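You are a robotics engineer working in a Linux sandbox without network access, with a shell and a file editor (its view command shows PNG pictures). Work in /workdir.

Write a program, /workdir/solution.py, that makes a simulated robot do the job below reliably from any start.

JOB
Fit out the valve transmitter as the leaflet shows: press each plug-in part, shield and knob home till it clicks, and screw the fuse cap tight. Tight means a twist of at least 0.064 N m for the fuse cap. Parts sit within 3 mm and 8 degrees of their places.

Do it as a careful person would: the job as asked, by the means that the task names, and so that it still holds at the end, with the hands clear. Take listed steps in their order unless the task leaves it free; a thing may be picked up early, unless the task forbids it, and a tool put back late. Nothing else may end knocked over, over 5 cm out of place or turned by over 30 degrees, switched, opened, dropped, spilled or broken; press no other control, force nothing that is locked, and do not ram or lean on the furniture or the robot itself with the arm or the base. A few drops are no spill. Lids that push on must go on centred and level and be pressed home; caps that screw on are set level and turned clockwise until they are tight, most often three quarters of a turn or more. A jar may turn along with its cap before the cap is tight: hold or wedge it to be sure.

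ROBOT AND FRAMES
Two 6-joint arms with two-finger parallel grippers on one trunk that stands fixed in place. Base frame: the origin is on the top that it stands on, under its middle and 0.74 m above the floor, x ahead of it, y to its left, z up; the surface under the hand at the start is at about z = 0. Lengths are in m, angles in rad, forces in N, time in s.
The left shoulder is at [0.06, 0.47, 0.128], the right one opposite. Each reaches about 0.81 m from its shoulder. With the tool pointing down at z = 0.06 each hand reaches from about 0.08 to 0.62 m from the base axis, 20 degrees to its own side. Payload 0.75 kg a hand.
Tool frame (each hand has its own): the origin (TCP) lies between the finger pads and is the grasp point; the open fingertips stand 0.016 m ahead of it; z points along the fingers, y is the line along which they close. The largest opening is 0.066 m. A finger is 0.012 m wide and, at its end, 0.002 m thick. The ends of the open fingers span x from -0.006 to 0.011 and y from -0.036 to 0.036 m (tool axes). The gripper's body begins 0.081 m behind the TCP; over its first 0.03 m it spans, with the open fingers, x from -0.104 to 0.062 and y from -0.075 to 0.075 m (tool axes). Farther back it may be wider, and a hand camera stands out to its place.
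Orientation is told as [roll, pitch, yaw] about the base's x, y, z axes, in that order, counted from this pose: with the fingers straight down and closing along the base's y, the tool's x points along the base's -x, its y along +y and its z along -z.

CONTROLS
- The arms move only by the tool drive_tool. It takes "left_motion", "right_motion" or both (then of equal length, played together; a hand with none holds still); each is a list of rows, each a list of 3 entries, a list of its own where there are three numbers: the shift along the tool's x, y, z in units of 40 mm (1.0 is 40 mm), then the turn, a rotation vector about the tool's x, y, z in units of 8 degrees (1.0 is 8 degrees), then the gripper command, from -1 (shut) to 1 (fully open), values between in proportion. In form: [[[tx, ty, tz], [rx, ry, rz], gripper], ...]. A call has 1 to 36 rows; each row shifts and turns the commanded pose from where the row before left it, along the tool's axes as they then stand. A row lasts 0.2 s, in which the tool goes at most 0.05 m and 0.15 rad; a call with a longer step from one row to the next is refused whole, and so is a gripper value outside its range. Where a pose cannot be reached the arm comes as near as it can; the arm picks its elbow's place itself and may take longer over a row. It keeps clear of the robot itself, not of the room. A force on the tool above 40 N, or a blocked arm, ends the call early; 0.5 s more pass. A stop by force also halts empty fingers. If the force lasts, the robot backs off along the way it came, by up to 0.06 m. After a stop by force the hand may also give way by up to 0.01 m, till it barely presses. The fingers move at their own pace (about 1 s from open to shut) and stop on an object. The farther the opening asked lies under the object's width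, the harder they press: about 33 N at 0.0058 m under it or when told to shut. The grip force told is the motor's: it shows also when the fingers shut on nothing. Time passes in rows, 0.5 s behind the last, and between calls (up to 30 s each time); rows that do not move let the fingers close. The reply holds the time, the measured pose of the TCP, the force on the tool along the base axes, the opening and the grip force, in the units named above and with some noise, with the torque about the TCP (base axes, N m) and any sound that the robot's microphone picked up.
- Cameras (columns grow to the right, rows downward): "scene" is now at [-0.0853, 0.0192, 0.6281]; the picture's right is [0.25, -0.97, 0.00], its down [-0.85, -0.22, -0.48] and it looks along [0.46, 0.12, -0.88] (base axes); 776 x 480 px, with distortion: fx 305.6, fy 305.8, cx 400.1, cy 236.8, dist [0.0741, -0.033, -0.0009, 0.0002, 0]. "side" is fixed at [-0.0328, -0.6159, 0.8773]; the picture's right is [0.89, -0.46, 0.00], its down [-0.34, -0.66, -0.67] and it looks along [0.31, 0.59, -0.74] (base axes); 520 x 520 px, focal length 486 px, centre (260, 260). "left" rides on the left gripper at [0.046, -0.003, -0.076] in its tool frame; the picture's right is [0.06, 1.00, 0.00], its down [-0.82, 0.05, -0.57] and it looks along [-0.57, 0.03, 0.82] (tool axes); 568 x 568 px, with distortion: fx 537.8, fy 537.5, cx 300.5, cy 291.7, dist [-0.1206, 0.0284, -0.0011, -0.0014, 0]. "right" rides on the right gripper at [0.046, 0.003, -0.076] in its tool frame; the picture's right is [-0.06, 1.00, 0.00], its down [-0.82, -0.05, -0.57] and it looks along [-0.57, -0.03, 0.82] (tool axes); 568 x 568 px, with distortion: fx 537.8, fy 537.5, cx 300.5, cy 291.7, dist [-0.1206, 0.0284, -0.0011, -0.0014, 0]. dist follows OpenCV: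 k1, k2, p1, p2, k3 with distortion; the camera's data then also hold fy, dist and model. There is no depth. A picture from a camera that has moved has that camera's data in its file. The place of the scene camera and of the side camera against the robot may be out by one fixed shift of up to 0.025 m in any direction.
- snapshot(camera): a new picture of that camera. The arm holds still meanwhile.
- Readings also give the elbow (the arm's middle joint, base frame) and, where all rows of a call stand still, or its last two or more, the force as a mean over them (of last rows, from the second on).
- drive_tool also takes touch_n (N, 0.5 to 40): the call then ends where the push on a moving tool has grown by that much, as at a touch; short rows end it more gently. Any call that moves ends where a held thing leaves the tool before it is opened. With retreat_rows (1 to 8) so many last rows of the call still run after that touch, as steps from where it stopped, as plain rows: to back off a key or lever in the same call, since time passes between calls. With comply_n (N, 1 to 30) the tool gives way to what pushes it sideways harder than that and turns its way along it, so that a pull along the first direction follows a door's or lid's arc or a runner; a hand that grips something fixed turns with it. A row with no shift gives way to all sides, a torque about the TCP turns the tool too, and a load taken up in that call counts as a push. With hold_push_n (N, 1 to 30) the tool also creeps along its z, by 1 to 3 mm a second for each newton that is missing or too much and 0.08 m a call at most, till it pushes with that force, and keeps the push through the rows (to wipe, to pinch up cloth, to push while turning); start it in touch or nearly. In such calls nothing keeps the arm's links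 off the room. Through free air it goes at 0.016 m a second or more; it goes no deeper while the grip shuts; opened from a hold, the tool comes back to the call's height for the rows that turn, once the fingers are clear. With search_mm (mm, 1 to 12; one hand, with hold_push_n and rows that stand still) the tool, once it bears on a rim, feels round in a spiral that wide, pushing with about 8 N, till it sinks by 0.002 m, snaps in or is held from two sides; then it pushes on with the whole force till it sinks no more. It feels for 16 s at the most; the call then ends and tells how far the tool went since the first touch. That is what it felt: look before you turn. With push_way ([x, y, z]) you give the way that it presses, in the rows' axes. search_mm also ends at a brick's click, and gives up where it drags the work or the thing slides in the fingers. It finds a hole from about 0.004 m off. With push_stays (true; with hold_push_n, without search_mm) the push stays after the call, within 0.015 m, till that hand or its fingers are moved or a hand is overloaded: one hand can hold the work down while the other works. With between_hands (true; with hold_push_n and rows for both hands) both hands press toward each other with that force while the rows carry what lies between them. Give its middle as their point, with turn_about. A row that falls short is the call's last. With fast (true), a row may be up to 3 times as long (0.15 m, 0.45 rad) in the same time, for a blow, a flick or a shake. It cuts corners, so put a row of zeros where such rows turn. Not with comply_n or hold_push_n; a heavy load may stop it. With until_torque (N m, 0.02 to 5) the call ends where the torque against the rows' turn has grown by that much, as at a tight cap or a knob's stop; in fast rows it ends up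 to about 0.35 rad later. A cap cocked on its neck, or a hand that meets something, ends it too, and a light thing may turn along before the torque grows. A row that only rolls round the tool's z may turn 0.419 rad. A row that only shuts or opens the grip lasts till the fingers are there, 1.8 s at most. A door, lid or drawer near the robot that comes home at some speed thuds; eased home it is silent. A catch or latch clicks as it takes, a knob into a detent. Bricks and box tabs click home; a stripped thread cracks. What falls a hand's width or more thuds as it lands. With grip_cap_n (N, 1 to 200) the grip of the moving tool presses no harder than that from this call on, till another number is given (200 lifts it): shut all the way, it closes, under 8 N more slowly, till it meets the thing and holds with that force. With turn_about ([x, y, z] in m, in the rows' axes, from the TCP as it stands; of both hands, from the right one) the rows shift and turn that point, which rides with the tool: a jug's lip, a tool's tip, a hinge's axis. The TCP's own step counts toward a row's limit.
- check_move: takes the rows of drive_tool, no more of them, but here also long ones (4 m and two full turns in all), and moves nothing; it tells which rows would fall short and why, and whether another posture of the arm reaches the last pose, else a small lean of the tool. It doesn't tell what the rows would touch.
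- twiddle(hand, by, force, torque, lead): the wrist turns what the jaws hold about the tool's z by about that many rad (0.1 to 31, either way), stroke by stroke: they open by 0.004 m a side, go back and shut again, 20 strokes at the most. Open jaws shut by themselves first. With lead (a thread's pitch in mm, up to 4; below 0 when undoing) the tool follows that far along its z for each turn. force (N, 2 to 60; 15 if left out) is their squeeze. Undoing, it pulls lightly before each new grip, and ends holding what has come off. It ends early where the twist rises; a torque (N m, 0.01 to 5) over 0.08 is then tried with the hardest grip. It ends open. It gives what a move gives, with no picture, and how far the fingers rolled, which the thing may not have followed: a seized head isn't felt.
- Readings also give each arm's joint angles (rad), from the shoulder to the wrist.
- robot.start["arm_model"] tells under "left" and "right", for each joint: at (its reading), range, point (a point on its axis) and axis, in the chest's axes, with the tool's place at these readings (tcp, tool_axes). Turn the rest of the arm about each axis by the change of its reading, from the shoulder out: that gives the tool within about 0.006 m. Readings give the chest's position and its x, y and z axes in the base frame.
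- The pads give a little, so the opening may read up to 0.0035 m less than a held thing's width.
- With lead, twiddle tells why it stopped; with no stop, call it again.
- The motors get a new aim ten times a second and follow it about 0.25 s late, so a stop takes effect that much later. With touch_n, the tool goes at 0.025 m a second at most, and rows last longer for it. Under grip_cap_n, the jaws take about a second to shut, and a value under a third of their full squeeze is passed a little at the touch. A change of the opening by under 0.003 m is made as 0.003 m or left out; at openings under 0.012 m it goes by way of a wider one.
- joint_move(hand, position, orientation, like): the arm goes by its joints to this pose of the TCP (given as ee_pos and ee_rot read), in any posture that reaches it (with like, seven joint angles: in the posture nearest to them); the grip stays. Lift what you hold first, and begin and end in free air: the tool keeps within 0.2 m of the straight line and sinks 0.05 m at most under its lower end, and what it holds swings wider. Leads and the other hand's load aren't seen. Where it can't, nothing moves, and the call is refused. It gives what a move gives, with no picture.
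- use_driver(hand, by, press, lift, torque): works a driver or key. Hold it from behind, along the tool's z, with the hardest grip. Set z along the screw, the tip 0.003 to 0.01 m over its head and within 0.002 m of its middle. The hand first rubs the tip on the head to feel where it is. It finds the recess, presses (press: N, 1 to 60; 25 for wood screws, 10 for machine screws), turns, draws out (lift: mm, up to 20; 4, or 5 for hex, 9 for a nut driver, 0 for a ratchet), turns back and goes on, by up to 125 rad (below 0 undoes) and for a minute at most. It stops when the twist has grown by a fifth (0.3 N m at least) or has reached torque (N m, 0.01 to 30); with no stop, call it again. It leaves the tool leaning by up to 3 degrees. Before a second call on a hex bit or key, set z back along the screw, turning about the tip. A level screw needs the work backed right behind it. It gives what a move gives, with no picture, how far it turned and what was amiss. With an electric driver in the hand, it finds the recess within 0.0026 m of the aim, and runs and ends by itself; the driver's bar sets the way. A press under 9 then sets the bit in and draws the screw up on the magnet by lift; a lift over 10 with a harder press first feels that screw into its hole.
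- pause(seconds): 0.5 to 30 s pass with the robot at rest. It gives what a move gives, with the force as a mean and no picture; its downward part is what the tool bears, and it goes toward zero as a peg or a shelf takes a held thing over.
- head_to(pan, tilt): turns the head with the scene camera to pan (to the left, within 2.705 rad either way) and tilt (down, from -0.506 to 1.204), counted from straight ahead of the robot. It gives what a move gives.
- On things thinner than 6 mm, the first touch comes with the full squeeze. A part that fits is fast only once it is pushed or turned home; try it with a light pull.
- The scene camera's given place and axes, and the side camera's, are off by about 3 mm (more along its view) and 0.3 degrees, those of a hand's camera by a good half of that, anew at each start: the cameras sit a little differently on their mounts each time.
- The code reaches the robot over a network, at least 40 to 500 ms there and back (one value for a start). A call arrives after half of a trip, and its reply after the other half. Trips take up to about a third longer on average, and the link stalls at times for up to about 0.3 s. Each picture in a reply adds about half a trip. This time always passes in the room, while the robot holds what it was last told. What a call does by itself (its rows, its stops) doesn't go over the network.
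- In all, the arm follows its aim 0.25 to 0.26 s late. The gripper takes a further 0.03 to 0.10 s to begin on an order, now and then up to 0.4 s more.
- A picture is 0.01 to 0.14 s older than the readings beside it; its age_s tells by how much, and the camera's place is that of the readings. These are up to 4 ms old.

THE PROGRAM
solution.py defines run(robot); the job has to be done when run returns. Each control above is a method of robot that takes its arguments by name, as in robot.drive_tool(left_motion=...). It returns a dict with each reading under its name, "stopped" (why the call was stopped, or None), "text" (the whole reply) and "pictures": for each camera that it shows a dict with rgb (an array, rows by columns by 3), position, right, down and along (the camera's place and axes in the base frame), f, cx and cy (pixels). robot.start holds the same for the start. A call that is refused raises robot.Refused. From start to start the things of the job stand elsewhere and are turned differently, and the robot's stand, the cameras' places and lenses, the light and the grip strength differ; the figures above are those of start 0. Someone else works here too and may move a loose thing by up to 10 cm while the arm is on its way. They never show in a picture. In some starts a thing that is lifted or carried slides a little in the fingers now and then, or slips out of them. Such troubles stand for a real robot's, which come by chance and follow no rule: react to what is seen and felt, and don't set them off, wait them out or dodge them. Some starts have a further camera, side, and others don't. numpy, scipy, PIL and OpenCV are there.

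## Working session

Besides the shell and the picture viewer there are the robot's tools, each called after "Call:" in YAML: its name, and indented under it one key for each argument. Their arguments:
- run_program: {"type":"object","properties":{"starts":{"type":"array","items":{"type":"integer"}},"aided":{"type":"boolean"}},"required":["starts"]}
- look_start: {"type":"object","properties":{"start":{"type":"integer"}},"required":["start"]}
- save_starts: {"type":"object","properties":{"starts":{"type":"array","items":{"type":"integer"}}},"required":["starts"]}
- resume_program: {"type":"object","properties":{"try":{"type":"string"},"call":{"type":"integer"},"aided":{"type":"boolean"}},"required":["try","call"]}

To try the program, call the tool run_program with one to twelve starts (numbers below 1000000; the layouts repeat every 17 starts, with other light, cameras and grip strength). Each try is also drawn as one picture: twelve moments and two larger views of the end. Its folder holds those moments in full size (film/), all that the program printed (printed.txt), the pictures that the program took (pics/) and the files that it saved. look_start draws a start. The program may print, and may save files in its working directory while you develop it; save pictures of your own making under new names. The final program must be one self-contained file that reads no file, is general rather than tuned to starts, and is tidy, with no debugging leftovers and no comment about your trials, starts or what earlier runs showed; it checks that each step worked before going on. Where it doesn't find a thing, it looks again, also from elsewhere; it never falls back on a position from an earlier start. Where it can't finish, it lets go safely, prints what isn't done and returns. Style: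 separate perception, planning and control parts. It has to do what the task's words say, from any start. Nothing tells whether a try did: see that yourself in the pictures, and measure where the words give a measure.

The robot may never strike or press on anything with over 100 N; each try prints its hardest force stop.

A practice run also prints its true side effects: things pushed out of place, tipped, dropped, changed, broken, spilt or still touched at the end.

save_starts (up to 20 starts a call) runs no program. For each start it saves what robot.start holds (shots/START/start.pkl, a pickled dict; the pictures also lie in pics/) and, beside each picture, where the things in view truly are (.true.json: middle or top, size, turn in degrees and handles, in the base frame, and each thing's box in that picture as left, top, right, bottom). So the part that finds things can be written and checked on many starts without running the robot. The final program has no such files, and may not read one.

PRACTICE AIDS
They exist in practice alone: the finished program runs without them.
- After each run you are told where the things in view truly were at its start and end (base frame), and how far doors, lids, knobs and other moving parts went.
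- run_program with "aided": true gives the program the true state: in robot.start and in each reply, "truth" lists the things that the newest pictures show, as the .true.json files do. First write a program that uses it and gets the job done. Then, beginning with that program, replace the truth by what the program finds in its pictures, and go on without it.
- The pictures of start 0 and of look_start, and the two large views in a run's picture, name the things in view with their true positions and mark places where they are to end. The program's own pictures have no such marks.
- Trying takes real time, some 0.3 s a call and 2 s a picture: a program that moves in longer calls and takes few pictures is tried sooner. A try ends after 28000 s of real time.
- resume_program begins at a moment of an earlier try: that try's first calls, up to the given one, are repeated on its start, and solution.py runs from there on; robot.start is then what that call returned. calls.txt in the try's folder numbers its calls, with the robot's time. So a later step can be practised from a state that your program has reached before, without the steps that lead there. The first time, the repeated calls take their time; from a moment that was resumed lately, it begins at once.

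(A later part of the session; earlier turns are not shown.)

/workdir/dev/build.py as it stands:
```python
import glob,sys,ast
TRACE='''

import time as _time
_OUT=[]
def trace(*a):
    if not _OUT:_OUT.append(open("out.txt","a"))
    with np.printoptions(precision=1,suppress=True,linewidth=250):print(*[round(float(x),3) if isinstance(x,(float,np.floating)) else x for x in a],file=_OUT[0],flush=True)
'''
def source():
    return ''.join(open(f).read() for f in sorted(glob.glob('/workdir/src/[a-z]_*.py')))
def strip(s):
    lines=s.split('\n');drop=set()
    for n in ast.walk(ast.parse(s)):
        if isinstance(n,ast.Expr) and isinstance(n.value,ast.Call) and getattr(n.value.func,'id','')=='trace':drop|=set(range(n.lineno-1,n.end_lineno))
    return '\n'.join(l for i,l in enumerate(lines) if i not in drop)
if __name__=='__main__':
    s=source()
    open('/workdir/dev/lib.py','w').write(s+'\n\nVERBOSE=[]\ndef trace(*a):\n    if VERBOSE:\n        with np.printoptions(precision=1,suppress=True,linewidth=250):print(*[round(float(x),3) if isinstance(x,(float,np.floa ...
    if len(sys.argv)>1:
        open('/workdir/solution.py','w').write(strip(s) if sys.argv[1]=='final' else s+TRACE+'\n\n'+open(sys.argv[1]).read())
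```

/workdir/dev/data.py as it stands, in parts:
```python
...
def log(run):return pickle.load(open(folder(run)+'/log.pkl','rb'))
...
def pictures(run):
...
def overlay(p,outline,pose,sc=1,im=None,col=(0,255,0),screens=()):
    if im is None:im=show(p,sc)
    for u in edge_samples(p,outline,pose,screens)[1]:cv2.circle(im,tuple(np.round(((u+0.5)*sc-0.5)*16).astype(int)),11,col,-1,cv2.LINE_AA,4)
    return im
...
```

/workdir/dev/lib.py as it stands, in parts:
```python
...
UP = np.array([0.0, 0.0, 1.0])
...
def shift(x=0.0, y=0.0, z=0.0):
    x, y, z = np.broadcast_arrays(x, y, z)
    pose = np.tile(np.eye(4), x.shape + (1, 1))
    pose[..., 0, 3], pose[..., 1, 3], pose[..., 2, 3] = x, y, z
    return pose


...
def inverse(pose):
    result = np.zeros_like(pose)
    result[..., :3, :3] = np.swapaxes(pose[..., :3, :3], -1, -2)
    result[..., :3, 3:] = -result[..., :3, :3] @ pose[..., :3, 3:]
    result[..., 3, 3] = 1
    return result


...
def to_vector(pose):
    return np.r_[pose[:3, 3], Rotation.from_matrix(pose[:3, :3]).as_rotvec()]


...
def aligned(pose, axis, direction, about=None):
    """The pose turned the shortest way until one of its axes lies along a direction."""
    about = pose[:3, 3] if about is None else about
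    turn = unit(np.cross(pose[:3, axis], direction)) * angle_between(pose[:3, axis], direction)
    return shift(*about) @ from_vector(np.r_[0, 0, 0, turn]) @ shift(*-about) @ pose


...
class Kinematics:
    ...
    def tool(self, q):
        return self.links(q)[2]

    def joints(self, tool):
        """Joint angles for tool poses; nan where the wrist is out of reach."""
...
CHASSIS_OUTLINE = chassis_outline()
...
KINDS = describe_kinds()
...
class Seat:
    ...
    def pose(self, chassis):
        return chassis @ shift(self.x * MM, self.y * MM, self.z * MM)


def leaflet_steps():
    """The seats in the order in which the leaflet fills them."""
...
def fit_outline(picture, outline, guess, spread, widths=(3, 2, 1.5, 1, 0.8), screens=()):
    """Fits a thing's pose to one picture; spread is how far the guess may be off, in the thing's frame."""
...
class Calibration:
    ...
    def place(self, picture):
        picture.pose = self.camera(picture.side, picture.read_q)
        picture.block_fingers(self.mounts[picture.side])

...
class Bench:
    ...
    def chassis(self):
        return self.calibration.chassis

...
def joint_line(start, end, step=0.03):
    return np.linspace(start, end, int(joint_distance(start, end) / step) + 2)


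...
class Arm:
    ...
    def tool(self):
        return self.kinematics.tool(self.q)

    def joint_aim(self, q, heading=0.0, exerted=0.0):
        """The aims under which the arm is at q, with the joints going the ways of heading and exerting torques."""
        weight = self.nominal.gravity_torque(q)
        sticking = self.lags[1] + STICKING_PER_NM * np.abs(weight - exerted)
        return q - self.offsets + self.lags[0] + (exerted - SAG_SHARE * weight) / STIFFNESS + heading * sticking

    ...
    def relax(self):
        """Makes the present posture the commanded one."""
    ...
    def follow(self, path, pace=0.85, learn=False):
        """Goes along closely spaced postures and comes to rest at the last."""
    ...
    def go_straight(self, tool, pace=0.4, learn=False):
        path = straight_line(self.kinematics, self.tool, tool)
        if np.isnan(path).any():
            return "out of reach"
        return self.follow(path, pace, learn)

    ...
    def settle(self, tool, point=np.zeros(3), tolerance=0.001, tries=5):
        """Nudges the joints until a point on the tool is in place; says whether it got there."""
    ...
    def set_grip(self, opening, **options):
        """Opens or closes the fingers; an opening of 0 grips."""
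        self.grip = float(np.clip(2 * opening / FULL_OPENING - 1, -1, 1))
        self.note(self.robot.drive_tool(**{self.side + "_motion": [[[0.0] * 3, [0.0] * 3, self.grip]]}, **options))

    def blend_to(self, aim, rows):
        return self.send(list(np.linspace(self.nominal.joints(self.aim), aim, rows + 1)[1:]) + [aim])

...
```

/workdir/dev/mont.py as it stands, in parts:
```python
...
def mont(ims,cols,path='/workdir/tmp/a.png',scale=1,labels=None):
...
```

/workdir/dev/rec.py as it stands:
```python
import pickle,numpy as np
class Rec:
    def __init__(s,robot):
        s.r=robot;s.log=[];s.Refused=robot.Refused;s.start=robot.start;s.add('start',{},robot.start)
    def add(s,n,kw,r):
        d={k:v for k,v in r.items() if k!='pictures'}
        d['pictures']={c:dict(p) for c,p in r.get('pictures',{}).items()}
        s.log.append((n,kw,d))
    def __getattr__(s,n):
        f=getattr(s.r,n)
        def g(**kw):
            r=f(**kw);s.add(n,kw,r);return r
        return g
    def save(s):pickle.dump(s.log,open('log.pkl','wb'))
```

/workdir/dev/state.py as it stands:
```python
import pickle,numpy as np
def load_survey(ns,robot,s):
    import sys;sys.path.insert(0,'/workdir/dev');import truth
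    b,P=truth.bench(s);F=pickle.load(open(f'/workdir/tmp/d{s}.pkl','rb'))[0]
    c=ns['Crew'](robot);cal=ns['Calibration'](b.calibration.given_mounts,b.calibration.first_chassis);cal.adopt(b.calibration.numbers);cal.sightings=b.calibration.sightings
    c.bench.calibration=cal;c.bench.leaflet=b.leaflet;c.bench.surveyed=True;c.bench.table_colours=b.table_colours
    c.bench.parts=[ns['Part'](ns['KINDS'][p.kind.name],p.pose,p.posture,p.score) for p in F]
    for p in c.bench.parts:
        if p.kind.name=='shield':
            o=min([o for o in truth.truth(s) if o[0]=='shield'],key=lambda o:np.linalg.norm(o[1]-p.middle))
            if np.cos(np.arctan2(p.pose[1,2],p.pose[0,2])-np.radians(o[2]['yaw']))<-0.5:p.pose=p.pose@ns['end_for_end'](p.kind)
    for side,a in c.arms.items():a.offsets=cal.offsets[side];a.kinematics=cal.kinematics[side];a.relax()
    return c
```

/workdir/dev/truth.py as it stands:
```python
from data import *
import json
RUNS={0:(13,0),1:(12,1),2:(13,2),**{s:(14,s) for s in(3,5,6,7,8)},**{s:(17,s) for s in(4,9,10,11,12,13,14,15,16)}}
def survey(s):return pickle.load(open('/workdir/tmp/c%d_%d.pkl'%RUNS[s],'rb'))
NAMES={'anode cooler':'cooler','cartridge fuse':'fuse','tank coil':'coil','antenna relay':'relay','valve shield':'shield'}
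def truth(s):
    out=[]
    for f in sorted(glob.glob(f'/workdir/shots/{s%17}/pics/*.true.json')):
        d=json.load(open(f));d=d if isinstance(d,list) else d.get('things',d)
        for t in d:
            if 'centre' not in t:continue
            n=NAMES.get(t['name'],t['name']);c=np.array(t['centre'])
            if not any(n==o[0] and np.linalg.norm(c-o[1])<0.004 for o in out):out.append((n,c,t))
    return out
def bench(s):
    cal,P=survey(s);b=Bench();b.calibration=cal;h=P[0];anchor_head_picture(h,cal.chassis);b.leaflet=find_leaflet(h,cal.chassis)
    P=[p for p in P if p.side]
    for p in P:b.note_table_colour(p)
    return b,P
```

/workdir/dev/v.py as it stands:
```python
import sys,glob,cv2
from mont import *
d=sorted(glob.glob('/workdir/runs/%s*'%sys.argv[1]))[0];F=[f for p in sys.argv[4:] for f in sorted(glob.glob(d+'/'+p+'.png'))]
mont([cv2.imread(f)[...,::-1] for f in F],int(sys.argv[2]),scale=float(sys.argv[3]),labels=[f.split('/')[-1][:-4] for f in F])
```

```bash
cd /workdir; grep -v "^travel\|inhand\|refit\|shut\|^chassis" runs/019_start7/out.txt | cut -c1-250
```

```text
===== 1 output valve right 4.088 tau 60.0 [10.   0.  59.5] 52.0 52.0
   settle [-0.4 -0.6 -0.3  2.6 -1.6  1.5] [ 0.2 -1.8  5.3  5.8 -4.7 -8.2]
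   settle [ 0.2 -0.1 -1.3 -3.2 -1.3  0. ] [ 0.6  1.7 -0.7 -3.3 -1.3  0.6]
hover [ 0.2  0.1 12.7 -0.5 -3.5  0. ] F [-1.  -0.4 -1.9]
enter [ 0.1  0.2  7.8 -0.4 -2.3  1.8] F [-4.9 -2.9 -2.3]
free [-0.1 -0.1  1.7 -1.5  3.9 -0.8] F [-6.1 -3.  -1.5]
push 0 [0.  0.2 1.6 2.1 3.  0.1] F [-3.1 -2.6  3.7]
push 3 [-0.1  0.3  1.6  3.1  4.1  0.4] F [-0.5 -0.8  5.7]
push 6 [-0.2  0.2  1.6  2.1  6.   0.1] F [1.4 0.7 8.1]
push 9 [-0.4  0.3  1.5  0.5  8.  -2.4] F [ 7.1  4.1 12.2]
push 12 [-0.5  0.2  1.3 -0.6 12.  -4.7] F [-4.3 -3.6 12. ]
push 15 [-0.4  0.   1.3 -1.6  8.9 -2.9] F [ 0.6  0.3 15.6]
push 18 [-0.1  0.2  1.1 -0.6  9.  -2.7] F [ 7.5  4.3 19.5]
   HEARD snap
push 21 [-0.3  0.4 -0.   0.4  8.  -6.5] F [10.   8.5 23.2]
eased [-0.6  0.3  0.3  0.5  5.  -4.4] F [-5.4 -3.6 -2.3]
===== 3 cooler left 5.298 tau -20.0 [ 3.   0.  22.5] 41.8 41.8
   settle [-0.4 -0.1  0.   0.4  0.5 -2.4] [-0.1 -0.7  1.  -0.6  0.7  2.7]
   settle [ 0.5 -0.1 -1.2 -1.3 -2.2  0.8] [ 0.1 -1.   6.1  0.8 -7.5  0.5]
hover [ 0.2  0.4 11.6  1.8 -1.8  0.8] F [ 5.7 -7.6  2.9]
enter [ 0.8  0.3  9.4  3.4 -9.   2.4] F [ 5.1 -7.1  2.7]
push 0 [-0.  -0.1  9.1  1.7 -4.9  1.9] F [ 4.8 -6.4  0.5]
push 3 [-0.3  0.4  7.6  3.7 -4.   2.3] F [ 3.8 -4.7 -0.5]
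push 3 [-0.6  0.   4.9  3.8 -2.   1.9] F [  9.4 -10.1   4.3]
push 3 [-0.5 -0.4  4.9  4.3 -3.6 -6.9] F [ 4.5 -5.   1.3]
   HEARD pop
push 6 [-1.3 -1.   3.8  1.7  0.6 -7.9] F [ 0.4 -1.   1.3]
push 6 [-1.2 -0.8  2.   1.8  1.5 -6.1] F [ 5.6 -5.1  3.8]
push 6 [-1.3 -0.8  0.6 -0.1  0.7 -7.1] F [ 1.  -0.3  2. ]
eased [-1.4 -0.8  0.7 -0.1  0.6 -6.1] F [-0.8  0.7 -0.8]
   HEARD snap
   settle [  -1.8    2.    18.7 -330.9  -85.8   -0. ] [48.9  nan  nan  nan  nan  nan]
top [   9.1   -1.2   31.7   -2.3 -341.8    0. ] F [-5.4  5.9 -4.9]
toppush 2 [   9.4   -1.2   31.4   -2.1 -341.9    1. ] F [ 6.  -8.   1.9]
toppush 5 [   8.6   -1.5   29.8   -3.9 -338.7    0.4] F [ 3.6 -4.9  1.1]
toppush 8 [   6.7   -1.8   24.6   -5.8 -327.6    1.5] F [ 6.7 -7.3  3.3]
toppush 11 [   3.5   -3.3   13.8  -13.9 -308.1    2.9] F [-2.1  2.  -2.4]
toppush 14 [  -0.1   -4.5    7.5  -20.7 -290.6    2.5] F [ 2.3 -1.9  3.1]
toppush 17 [  -4.2   -4.8    0.5  -26.6 -270.3    7.4] F [-1.9  3.5  6.2]
toppush 20 [  -5.2   -5.8    0.2  -28.6 -272.2    7.6] F [  8.8 -11.5  19.8]
toppush 24 [  -7.1   -6.6   -0.3  -30.5 -270.1    7.1] F [ 4.7 -6.8 18.4]
===== 12 fuse right 5.476 tau -30.0 [ 1.   0.  44.4] 26.0 26.0
   settle [-0.3 -0.1  0.5  3.1 -1.1 -1.9] [-2.3 -4.1  1.   2.4 -0.1 -2.4]
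   settle [ 1.  -0.4  0.9  3.  -1.6  2.1] [-2.3 -3.1  3.7  2.9 -3.4 -5.9]
   settle [ 1.4  1.3 -0.6  1.9 -1.4  0.2] [-1.2  6.8 -9.7  0.4  0.7 -1.5]
   settle [ 0.1 -0.2 -1.4 -1.6  1.3 -1.8] [-0.1  1.7  0.8 -0.5 -0.7  1.9]
hover [-0.2 -0.1 24.5  0.8  1.9 -1.8] F [-1.4 -3.7 -3. ]
enter [-0.2  0.1 18.5  3.4 -0.1 -1.6] F [-3.1 -5.4 -3.7]
free [ 0.4 -0.3 10.7  0.8  1.8 -1.4] F [4.2 7.4 1.3]
free [-0.1 -0.1  2.  -0.9 -0.1 -3. ] F [-0.2  1.1 -0.2]
push 0 [-0.   0.3 -0.   0.1  1.7  4.6] F [ -5.  -10.1  -0.1]
eased [-0.   0.4  0.2  1.8  1.7  5.7] F [ 0.7 -0.2 -0.2]
===== 13 fuse cap left 2.467 tau 0.0 [ 0.  0. 24.] 41.5 41.5
   settle [-0.  -0.2  0.9 -0.1  2.9 -3.5] [-0.1  0.1 -3.6 -1.1  6.3  4. ]
   settle [ 0.2 -1.  -0.2  0.2  2.5  0.2] [-0.   4.3 -6.2 -1.9  3.6  0.3]
   settle [ 0.2 -0.7  0.3 -0.4  0.6  0.1] [-0.3  1.8 -4.  -0.7  2.2 -0.2]
hover [ 0.4 -0.6 13.2 -0.5  0.4  0.1] F [ 2.2 -2.8  0. ]
enter [-0.2  0.3  6.8  2.5  4.5 -0.6] F [ 3.1 -1.7  2.4]
free [-0.1  0.1  6.6 -2.1 -3.2 -1.3] F [-1.5  2.5  7. ]
push 3 [-0.   0.1  6.5 -2.1 -3.2 -1.3] F [ 2.6 -3.  15.7]
push 6 [-0.   0.1  6.5 -2.1 -4.2 -1.3] F [-0.4 -0.5 11.6]
eased [-0.   0.1  6.7 -3.1 -4.1 -1.3] F [ 0.6 -2.3 -0.7]
time: 510.7
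left_ee_pos: [0.3344, 0.1132, 0.0947]
left_ee_rot: [0.052, -0.012, 2.995]
left_force: [0.9, -1.1, 0.3]
left_mean force: [0.9, -1.09, 0.23]
left_torque: [0.22, 0.1, 0.01]
left_opening: 0.0374
left_grasp_force: 0.1
left_joint angles: [0.895, 0.354, 0.0, 1.538, 0.049, 1.222, -2.41]
left_elbow: [0.16, 0.3449, 0.3892]
right_ee_pos: [0.3303, -0.5558, 0.3471]
right_ee_rot: [-0.014, -0.262, -0.297]
right_force: [0.8, -1.0, 0.2]
right_mean force: [0.31, -0.17, 0.04]
right_torque: [-0.02, -0.01, -0.03]
right_opening: 0.0256
right_grasp_force: 0.1
right_joint angles: [-0.297, -0.351, 0.0, 1.548, -0.014, 1.684, -0.003]
right_elbow: [0.0151, -0.456, 0.4299]
chest position: [0.0, 0.0, 0.1279]
chest axes: [[1.0, 0.0, 0.0], [0.0, 1.0, 0.0], [0.0, 0.0, 1.0]]
head pan, tilt: [0.042, 0.852]
fingers rolled: 3.002
strokes: 2
tw [    1.2    -0.3     6.3    42.2    -2.5 -2997.2] F [ 0.9 -1.1  0.2]
time: 558.1
left_ee_pos: [0.3374, 0.1258, 0.1147]
left_ee_rot: [-0.043, -0.009, -1.714]
left_force: [-2.8, 3.0, -0.5]
left_torque: [-0.04, -0.15, -0.01]
left_opening: 0.0659
left_grasp_force: 0.0
left_joint angles: [0.876, 0.344, 0.0, 1.484, 0.037, 1.342, -0.846]
left_elbow: [0.161, 0.349, 0.3899]
right_ee_pos: [0.33, -0.5558, 0.3473]
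right_ee_rot: [-0.014, -0.264, -0.297]
right_force: [0.4, -0.2,
tw [    0.3    13.7    26.5    26.     50.  -1418.7] F [-2.8  3.  -0.5]
time: 562.3
left_ee_pos: [0.3393, 0.1272, 0.1146]
left_ee_rot: [-0.04, -0.003, -1.712]
left_force: [1.5, 0.2, 1.9]
left_mean force: [1.9, 0.08, 0.95]
left_torque: [0.16, 0.16, 0.0]
left_opening: 0.0
left_grasp_force: 24.2
left_joint angles: [0.874, 0.344, 0.0, 1.484, 0.03, 1.342, -0.846]
left_elbow: [0.161, 0.349, 0.3899]
right_ee_pos: [0.33, -0.5558, 0.3474]
right_ee_rot: [-0.014, -0.264, -0.297]
tw [    1.9    15.7    26.5    32.9    52.5 -1416.4] F [1.9 0.1 0.9]
```

```bash
cd /workdir/dev; python - <<'E'
from data import *
for n,k,r in log(19):
    if n=='twiddle':print(k,{a:b for a,b in r.items() if not a.startswith(('left','right','chest','head','text','pictures'))},r['text'].split('head pan')[1])
E
python v.py 019 5 0.55 '13c' 'tw?' '13d'
```

```text
{'hand': 'left', 'by': 3.0, 'force': 15, 'lead': 2.0} {'stopped': None, 'time': 510.7, 'fingers rolled': 3.002, 'strokes': 2} , tilt: [0.042, 0.852]
fingers rolled: 3.002
strokes: 2
{'hand': 'left', 'by': 12.0, 'force': 25, 'lead': 2.0, 'torque': 0.1} {'stopped': 'the force on the tool changed by as much as was asked; the commanded pose is now the measured one', 'time': 558.1, 'fingers rolled': 3.316, 'strokes': 2} , tilt: [0.042, 0.852]
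stopped: the force on the tool changed by as much as was asked; the commanded pose is now the measured one
fingers rolled: 3.316
strokes: 2
{'hand': 'left', 'by': 12.0, 'force': 25, 'lead': 2.0, 'torque': 0.1} {'stopped': 'the jaws are shut, and hold nothing', 'time': 562.3, 'fingers rolled': 0.0, 'strokes': 0} , tilt: [0.042, 0.852]
fingers rolled: 0.0
strokes: 0
stopped: the jaws are shut, and hold nothing
```

View /workdir/tmp/a.png

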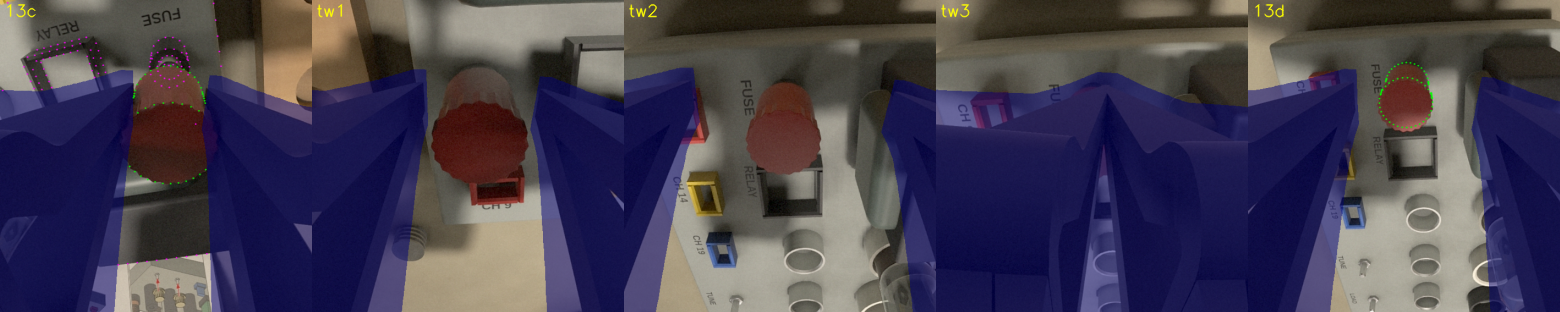

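```bash
cd /workdir; grep -n -B3 -m1 twiddle runs/019_start7/calls.txt | cut -c1-100; cat > dev/x8.py <<'E'
import sys;sys.path.insert(0,'/workdir/dev')
from rec import Rec
import state
def run(robot):
    robot=Rec(robot)
    try:
        c=state.load_survey(globals(),robot,7);a=c.arms['left'];S=leaflet_steps()[13];dst=S.pose(c.bench.chassis)
        a.set_grip(0.032)
        T=a.tool;T=aligned(T,Z,-UP);T[:3,3]=dst[:3,3]+(0,0,0.0066+0.034)
        a.go_straight(T,0.2,True);q=a.kinematics.joints(T);q[5]=-2.8;a.follow(joint_line(a.q,q));T=a.kinematics.tool(q);a.settle(T,tolerance=0.0006)
        a.set_grip(0,grip_cap_n=20);trace('open',a.opening*1e3,a.reply['left_grasp_force']);tot=0
        h=np.r_[0,0,0,0,0,1.]
        for stroke in range(3):
          while q[5]<2.8:
            step=0.25 if tot<2 else 0.1
            q=a.kinematics.joints(shift(z=-0.0015*step/6.28)@a.kinematics.tool(q));q[5]+=step;tot+=step
            a.blend_to(a.joint_aim(q,h),2);r=a.reply
            trace('%.2f'%tot,'lag',(q[5]-a.q[5])*1e3,'Tz',r['left_torque'][2],'F',np.array(r['left_force']),(a.tool[:3,3]-dst[:3,3])*1e3,a.opening*1e3)
            if a.sounds or tot>9:return
          a.set_grip(0.032);q[5]=-2.8;a.follow(joint_line(a.q,q));a.settle(a.kinematics.tool(q),tolerance=0.0006);a.set_grip(0)
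    finally:robot.save()
E
python - <<'E'
s=open('/workdir/dev/state.py').read()
s=s.replace("a.relax()","a.relax();a.grip=-1.0 if robot.start[side+'_grasp_force']>3 else min(a.opening/0.033-1,1.0)")
open('/workdir/dev/state.py','w').write(s)
E
python dev/build.py dev/x8.py
```

```text
215-215 500.0 s drive_tool
216-216 501.2 s drive_tool
217-217 502.8 s drive_tool
218:218 510.7 s twiddle
```

Call:
resume_program:
  try: "runs/019_start7"
  call: 217

```text
start 7: the program ran to its end; ended at 636 s after 90 calls; force stops 0; side effects: tx fuse cap is still touched; picture: runs/020_start7/film.png
truly, at the start (base frame, m): anode cooler middle [0.193, 0.178, 0.009], turned -111.0 degrees; anode cooler middle [0.593, 0.36, 0.009], turned -121.0 degrees; cartridge fuse middle [0.262, -0.468, 0.019], turned 165.0 degrees; output valve middle [0.488, 0.125, 0.018], turned -31.0 degrees; output valve middle [0.179, 0.001, 0.018], turned 17.0 degrees; tank coil middle [0.131, 0.261, 0.015], turned -173.0 degrees; antenna relay middle [0.516, 0.403, 0.014], turned 135.0 degrees; small valve middle [0.494, -0.251, 0.01], turned -154.0 degrees; valve shield middle [0.425, -0.234, 0.016], turned -110.0 degrees; small valve middle [0.53, -0.342, 0.01], turned 113.0 degrees; valve shield middle [0.147, -0.296, 0.016], turned 89.0 degrees; small valve middle [0.345, -0.432, 0.01], turned 2.0 degrees; valve shield middle [0.492, -0.108, 0.016], turned 57.0 degrees; red crystal middle [0.384, -0.357, 0.005], turned -50.0 degrees; yellow crystal middle [0.143, -0.193, 0.005], turned -105.0 degrees; blue crystal middle [0.465, -0.451, 0.005], turned 93.0 degrees
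truly, at the end (base frame, m): anode cooler middle [0.193, 0.178, 0.009], turned -111.0 degrees; anode cooler middle [0.404, 0.008, 0.153], turned -166.0 degrees; cartridge fuse middle [0.336, 0.114, 0.069], turned -15.0 degrees; output valve middle [0.488, 0.125, 0.018], turned -31.0 degrees; output valve middle [0.404, 0.008, 0.102], turned -93.0 degrees; tank coil middle [0.131, 0.261, 0.015], turned -173.0 degrees; antenna relay middle [0.516, 0.403, 0.014], turned 135.0 degrees; small valve middle [0.494, -0.251, 0.01], turned -154.0 degrees; valve shield middle [0.425, -0.234, 0.016], turned -110.0 degrees; small valve middle [0.53, -0.342, 0.01], turned 113.0 degrees; valve shield middle [0.147, -0.296, 0.016], turned 89.0 degrees; small valve middle [0.345, -0.432, 0.01], turned 2.0 degrees; valve shield middle [0.492, -0.108, 0.016], turned 57.0 degrees; red crystal middle [0.384, -0.357, 0.005], turned -50.0 degrees; yellow crystal middle [0.143, -0.193, 0.005], turned -105.0 degrees; blue crystal middle [0.465, -0.451, 0.005], turned 93.0 degrees
```

```bash
cd /workdir; grep -v "^travel\|inhand\|refit\|shut\|^chassis" runs/020_start7/out.txt | cut -c1-150
```

```text
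   settle [-0.2 -0.8 -0.2  0.3 -3.2 -2.1] [-2.6  0.8 -0.6  2.9 -2.  -1.3]
   settle [-0.3 -0.3 -0.1  0.8 -1.  -2.1] [-1.4  0.4 -0.2  1.3 -0.2  0.3]
open 24.9 19.3
0.25 lag 2.913 Tz 0.06 F [ 2.6 -3.4  1.1] [-0.2 -0.3 40.5] 24.9
0.50 lag 9.801 Tz 0.04 F [ 2.5 -2.5 -0.2] [-0.3 -0.1 40.3] 24.9
0.75 lag 1.27 Tz -0.02 F [ 0.8 -0.9  0.1] [-0.3 -0.1 40.2] 24.9
1.00 lag 7.284 Tz 0.03 F [ 1.8 -2.3 -0.6] [-0.3 -0.  40.2] 24.9
1.25 lag 2.045 Tz 0.02 F [ 0.6  0.6 -0.5] [-0.3 -0.  40.1] 24.9
1.50 lag 3.72 Tz 0.02 F [ 0.6 -2.6 -0.3] [-0.3  0.  40. ] 24.9
1.75 lag 6.749 Tz 0.05 F [ 1.7 -0.9  0.2] [-0.3 -0.  39.9] 24.7
2.00 lag 4.631 Tz 0.03 F [-1.8  2.1 -2.6] [-0.3  0.  39.9] 24.7
2.10 lag 3.054 Tz 0.0 F [-3.2  2.8  0.8] [-0.3 -0.  39.8] 24.7
2.20 lag 4.137 Tz 0.04 F [ 0.8 -0.6  0.3] [-0.3  0.  39.8] 24.7
2.30 lag 6.687 Tz 0.02 F [ 1.9 -1.9  0.1] [-0.3  0.1 39.8] 24.7
2.40 lag 3.111 Tz 0.0 F [ 1.3 -3.6 -0.7] [-0.3  0.  39.8] 24.7
2.50 lag 5.835 Tz 0.03 F [ 0.5 -1.6  0.3] [-0.3 -0.  39.8] 24.7
2.60 lag 7.511 Tz 0.04 F [ 0.7 -1.9  0. ] [-0.2  0.  39.8] 24.7
2.70 lag 1.822 Tz 0.0 F [-1.2  1.2  0.1] [-0.2  0.1 39.7] 24.9
2.80 lag 1.852 Tz 0.04 F [-1.6  0.7  0. ] [-0.1  0.1 39.8] 24.9
2.90 lag 4.356 Tz 0.05 F [-1.5  2.2  0.3] [-0.1  0.  39.8] 24.9
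3.00 lag 5.253 Tz 0.01 F [ 1.3 -1.3 -0.1] [-0.2  0.  39.8] 24.9
3.10 lag 3.768 Tz 0.02 F [ 2.7 -2.7 -0.2] [-0.2  0.  39.7] 24.9
3.20 lag 7.477 Tz 0.02 F [ 1.1 -2.1 -0.4] [-0.2  0.1 39.7] 24.9
3.30 lag 5.332 Tz 0.03 F [ 0.3 -1.3  0. ] [-0.2  0.1 39.7] 24.9
3.40 lag 3.961 Tz 0.05 F [ 2.  -2.8 -0.4] [-0.2  0.1 39.7] 24.9
3.50 lag 6.016 Tz 0.03 F [-0.4  1.1 -1. ] [-0.1  0.1 39.6] 24.9
3.60 lag 10.752 Tz -0.01 F [-0.6  0.7 -0.1] [-0.2  0.1 39.6] 24.9
3.70 lag 4.644 Tz 0.01 F [ 0.5  0.6 -0.1] [-0.2  0.1 39.6] 24.9
3.80 lag 5.425 Tz -0.02 F [ 1.  -1.1  0. ] [-0.1  0.1 39.6] 24.9
3.90 lag 8.648 Tz 0.1 F [-0.2  1.   0.4] [-0.1  0.1 39.6] 24.9
4.00 lag 4.888 Tz 0.02 F [ 1.8 -2.5  0.6] [-0.1  0.1 39.6] 24.7
4.10 lag 0.943 Tz 0.02 F [ 1.5 -2.   0.4] [-0.1  0.2 39.6] 24.7
4.20 lag 6.364 Tz 0.03 F [ 1.8 -2.8  0. ] [-0.1  0.1 39.5] 24.7
4.30 lag 6.746 Tz 0.02 F [ 2.  -2.8 -0.1] [ 0.   0.1 39.5] 24.7
4.40 lag 7.218 Tz -0.02 F [ 1.1 -1.7 -1.2] [ 0.   0.1 39.5] 24.7
4.50 lag 7.516 Tz 0.01 F [ 2.6 -2.6 -0.3] [ 0.   0.1 39.5] 24.7
4.60 lag 8.57 Tz 0.02 F [ 1.7 -3.2  0.9] [ 0.   0.1 39.4] 24.7
4.70 lag 10.463 Tz 0.04 F [ 1.9 -2.8 -0.1] [ 0.1  0.1 39.4] 24.7
4.80 lag 8.773 Tz 0.08 F [-1.8  1.4 -0.5] [ 0.1  0.  39.4] 24.7
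4.90 lag 7.209 Tz 0.06 F [-0.4  1.7  0.2] [ 0.1  0.  39.4] 24.7
5.00 lag 6.655 Tz 0.01 F [ 2.  -2.2  0.1] [ 0.1  0.  39.3] 24.7
5.10 lag 5.579 Tz -0.01 F [ 0.5 -1.9 -0.6] [ 0.1  0.  39.3] 24.7
5.20 lag 6.275 Tz 0.0 F [ 1.1 -2.1 -0.8] [ 0.1  0.  39.3] 24.7
5.30 lag 7.872 Tz 0.04 F [-1.1  2.9  0. ] [ 0.2  0.2 39.1] 24.7
5.40 lag 4.743 Tz -0.01 F [ 1.9 -2.1  0.5] [ 0.2  0.2 39.1] 24.7
5.50 lag 7.247 Tz 0.03 F [ 0.6 -2.1 -0.7] [ 0.2  0.2 39.1] 24.7
5.60 lag 8.816 Tz 0.03 F [ 0.1 -2.  -0.2] [ 0.2  0.2 39.1] 24.7
   settle [-0.1  0.   1.2  0.2 -0.4  6.9] [-0.3 -1.4 -2.1  0.5  3.4 -7.3]
5.70 lag 4.589 Tz 0.04 F [ 0.1  0.1 -0.9] [ 0.1  0.  40.5] 24.9
5.80 lag 4.8 Tz 0.02 F [0.  0.9 0.7] [ 0.1  0.  40.5] 24.9
5.90 lag 5.291 Tz 0.01 F [ 1.  -2.   0.4] [ 0.   0.  40.5] 24.9
6.00 lag 10.472 Tz 0.02 F [ 1.7 -2.   0. ] [ 0.   0.  40.5] 24.9
6.10 lag 14.797 Tz 0.02 F [ 2.5 -3.9  2.2] [ 0.  -0.1 40.4] 24.9
6.20 lag 5.836 Tz 0.01 F [-0.4  1.1  0.3] [ 0.  -0.1 40.4] 24.9
6.30 lag 9.165 Tz 0.06 F [ 2.6 -2.7 -0.1] [ 0.  -0.1 40.4] 24.9
6.40 lag 7.692 Tz 0.04 F [ 2.3 -2.5  0.7] [ 0.  -0.1 40.2] 24.9
6.50 lag 7.746 Tz 0.03 F [-2.2  2.   0.3] [ 0.  -0.1 40.3] 24.9
6.60 lag 12.164 Tz 0.06 F [-1.4  2.6  0.4] [-0.1 -0.1 40.3] 24.9
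6.70 lag 6.031 Tz 0.01 F [ 2.2 -1.7 -0.4] [-0.1 -0.1 40.2] 24.9
6.80 lag 5.564 Tz 0.01 F [ 0.3 -1.4 -1.5] [-0.1 -0.1 40.1] 24.7
6.90 lag 10.088 Tz 0.04 F [ 0.4 -0.1 -0.7] [-0.1 -0.1 40.2] 24.7
7.00 lag 10.739 Tz 0.1 F [-0.6  1.3  0.7] [-0.3 -0.2 40.2] 24.7
7.10 lag 5.183 Tz 0.02 F [ 1.9 -2.8  0.2] [-0.3 -0.2 40.2] 24.7
7.20 lag 3.538 Tz -0.01 F [-0.8 -0.2  0.3] [-0.3 -0.2 40. ] 24.7
7.30 lag 5.947 Tz 0.01 F [ 1.2 -0.7  0.4] [-0.3 -0.2 40.1] 24.7
7.40 lag 14.137 Tz 0.06 F [ 3.2 -3.5  3.3] [-0.3 -0.1 40.1] 24.7
7.50 lag 10.009 Tz 0.03 F [-1.7  0.8  0.3] [-0.3 -0.1 40.1] 24.7
7.60 lag 8.234 Tz 0.06 F [-1.3  0.5  0. ] [-0.3 -0.1 40. ] 24.7
7.70 lag 3.083 Tz 0.05 F [-1.6  0.9  0.4] [-0.3  0.  39.9] 24.7
7.80 lag 9.238 Tz 0.03 F [ 1.6 -2.2 -0.1] [-0.3  0.  40. ] 24.7
7.90 lag 12.246 Tz 0.05 F [ 1.4 -3.1  0.5] [-0.3  0.  39.9] 24.7
8.00 lag 15.756 Tz 0.04 F [ 3.4 -3.4  3.4] [-0.3  0.  39.8] 24.7
8.10 lag 10.309 Tz 0.01 F [ 0.8 -0.9 -0.2] [-0.4  0.  39.9] 24.9
8.20 lag 10.21 Tz 0.02 F [ 2.2 -2.5 -0.5] [-0.4  0.1 39.8] 24.9
8.30 lag 9.532 Tz -0.01 F [ 0.6 -0.9 -0.1] [-0.3  0.1 39.8] 24.9
8.40 lag 11.225 Tz 0.05 F [-0.3 -1.9  0.1] [-0.3  0.1 39.8] 24.9
8.50 lag 11.191 Tz 0.04 F [-2.9  2.6  1. ] [-0.3  0.1 39.7] 24.9
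8.60 lag 13.123 Tz 0.07 F [-2.5  3.4 -2.7] [-0.2  0.1 39.7] 24.9
8.70 lag 11.729 Tz 0.01 F [ 2.4 -1.7 -1.1] [-0.1  0.4 39.6] 24.9
8.80 lag 12.545 Tz 0.08 F [-0.3  1.3  0.3] [-0.1  0.4 39.6] 24.9
8.90 lag 12.452 Tz 0.02 F [-1.9  0.2  0.4] [-0.1  0.4 39.6] 24.9
9.00 lag 9.372 Tz 0.02 F [-0.7 -1.4  0.4] [ 0.   0.4 39.6] 24.9
9.10 lag 7.974 Tz 0.03 F [-1.1 -0.3 -1.3] [ 0.   0.4 39.6] 24.9
```

```bash
cd /workdir/dev; export OMP_NUM_THREADS=1 OPENBLAS_NUM_THREADS=1; cat > t23.py <<'E'
from truth import *
from mont import *
import sys
np.set_printoptions(precision=2,suppress=True,linewidth=200)
b,_=bench(7);P=pictures(int(sys.argv[1]))[-int(sys.argv[2]):];k=KINDS['fuse cap'];ims=[]
for p in P:
    b.calibration.place(p);W=b.chassis@shift(-0.012,0.124,0.017)
    f=fit_outline(p,CHASSIS_OUTLINE,b.chassis,[0.001]*3+[0.003]*3,(3,2,1.5,1),[(k.outline,W)]);W=f.pose@shift(-0.012,0.124,0.017)
    g=fit_outline(p,k.outline,W,[0.0003,0.0003,0.005,0.005,0.005,1e-4],(8,6,4,3,2,1.5,1));print(f.count,round(f.agreement,2),to_vector(inverse(f.pose@shift(-0.012,0.124,0))@g.pose)*1e3,round(g.agreement,2));ims.append(overlay(p,k.outline,g.pose))
mont(ims,4,scale=0.7)
E
python t23.py 19 4
```

```text
72 0.85 [ 0.28 -0.08 18.17  0.77 -0.37  0.  ] 0.76
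409 0.82 [ 0.1   0.27 16.93 -0.69  1.32  0.  ] 0.84
35 0.76 [ 0.  0. 17.  0.  0.  0.] 0.0
500 0.82 [ 0.11  0.14 16.83 -1.13  0.17  0.  ] 0.85
```

```bash
cd /workdir; ls; ls src dev; wc -l src/*
```

```text
dev
pics
runs
shots
solution.py
src
start0
tmp
dev:
__pycache__
ba.py
build.py
cal1.py
chas.py
data.py
edge.py
kin.py
lib.py
mont.py
rec.py
state.py
t1.py
t10.py
t11.py
t12.py
t13.py
t14.py
t15.py
t16.py
t17.py
t18.py
t19.py
t2.py
t20.py
t21.py
t22.py
t23.py
t3.py
t4.py
t5.py
t6.py
t7.py
t8.py
t9.py
truth.py
v.py
x1.py
x2.py
x3.py
x4.py
x5.py
x6.py
x7.py
x8.py

src:
a_geometry.py
b_robot.py
c_outline.py
d_chassis.py
e_parts.py
f_vision.py
h_calibration.py
i_detect.py
k_bench.py
m_paths.py
n_views.py
o_grasps.py
r_arm.py
t_crew.py
  113 src/a_geometry.py
  121 src/b_robot.py
   99 src/c_outline.py
   97 src/d_chassis.py
  219 src/e_parts.py
  199 src/f_vision.py
  129 src/h_calibration.py
  244 src/i_detect.py
   65 src/k_bench.py
  155 src/m_paths.py
   70 src/n_views.py
  108 src/o_grasps.py
  169 src/r_arm.py
  130 src/t_crew.py
 1918 total
```

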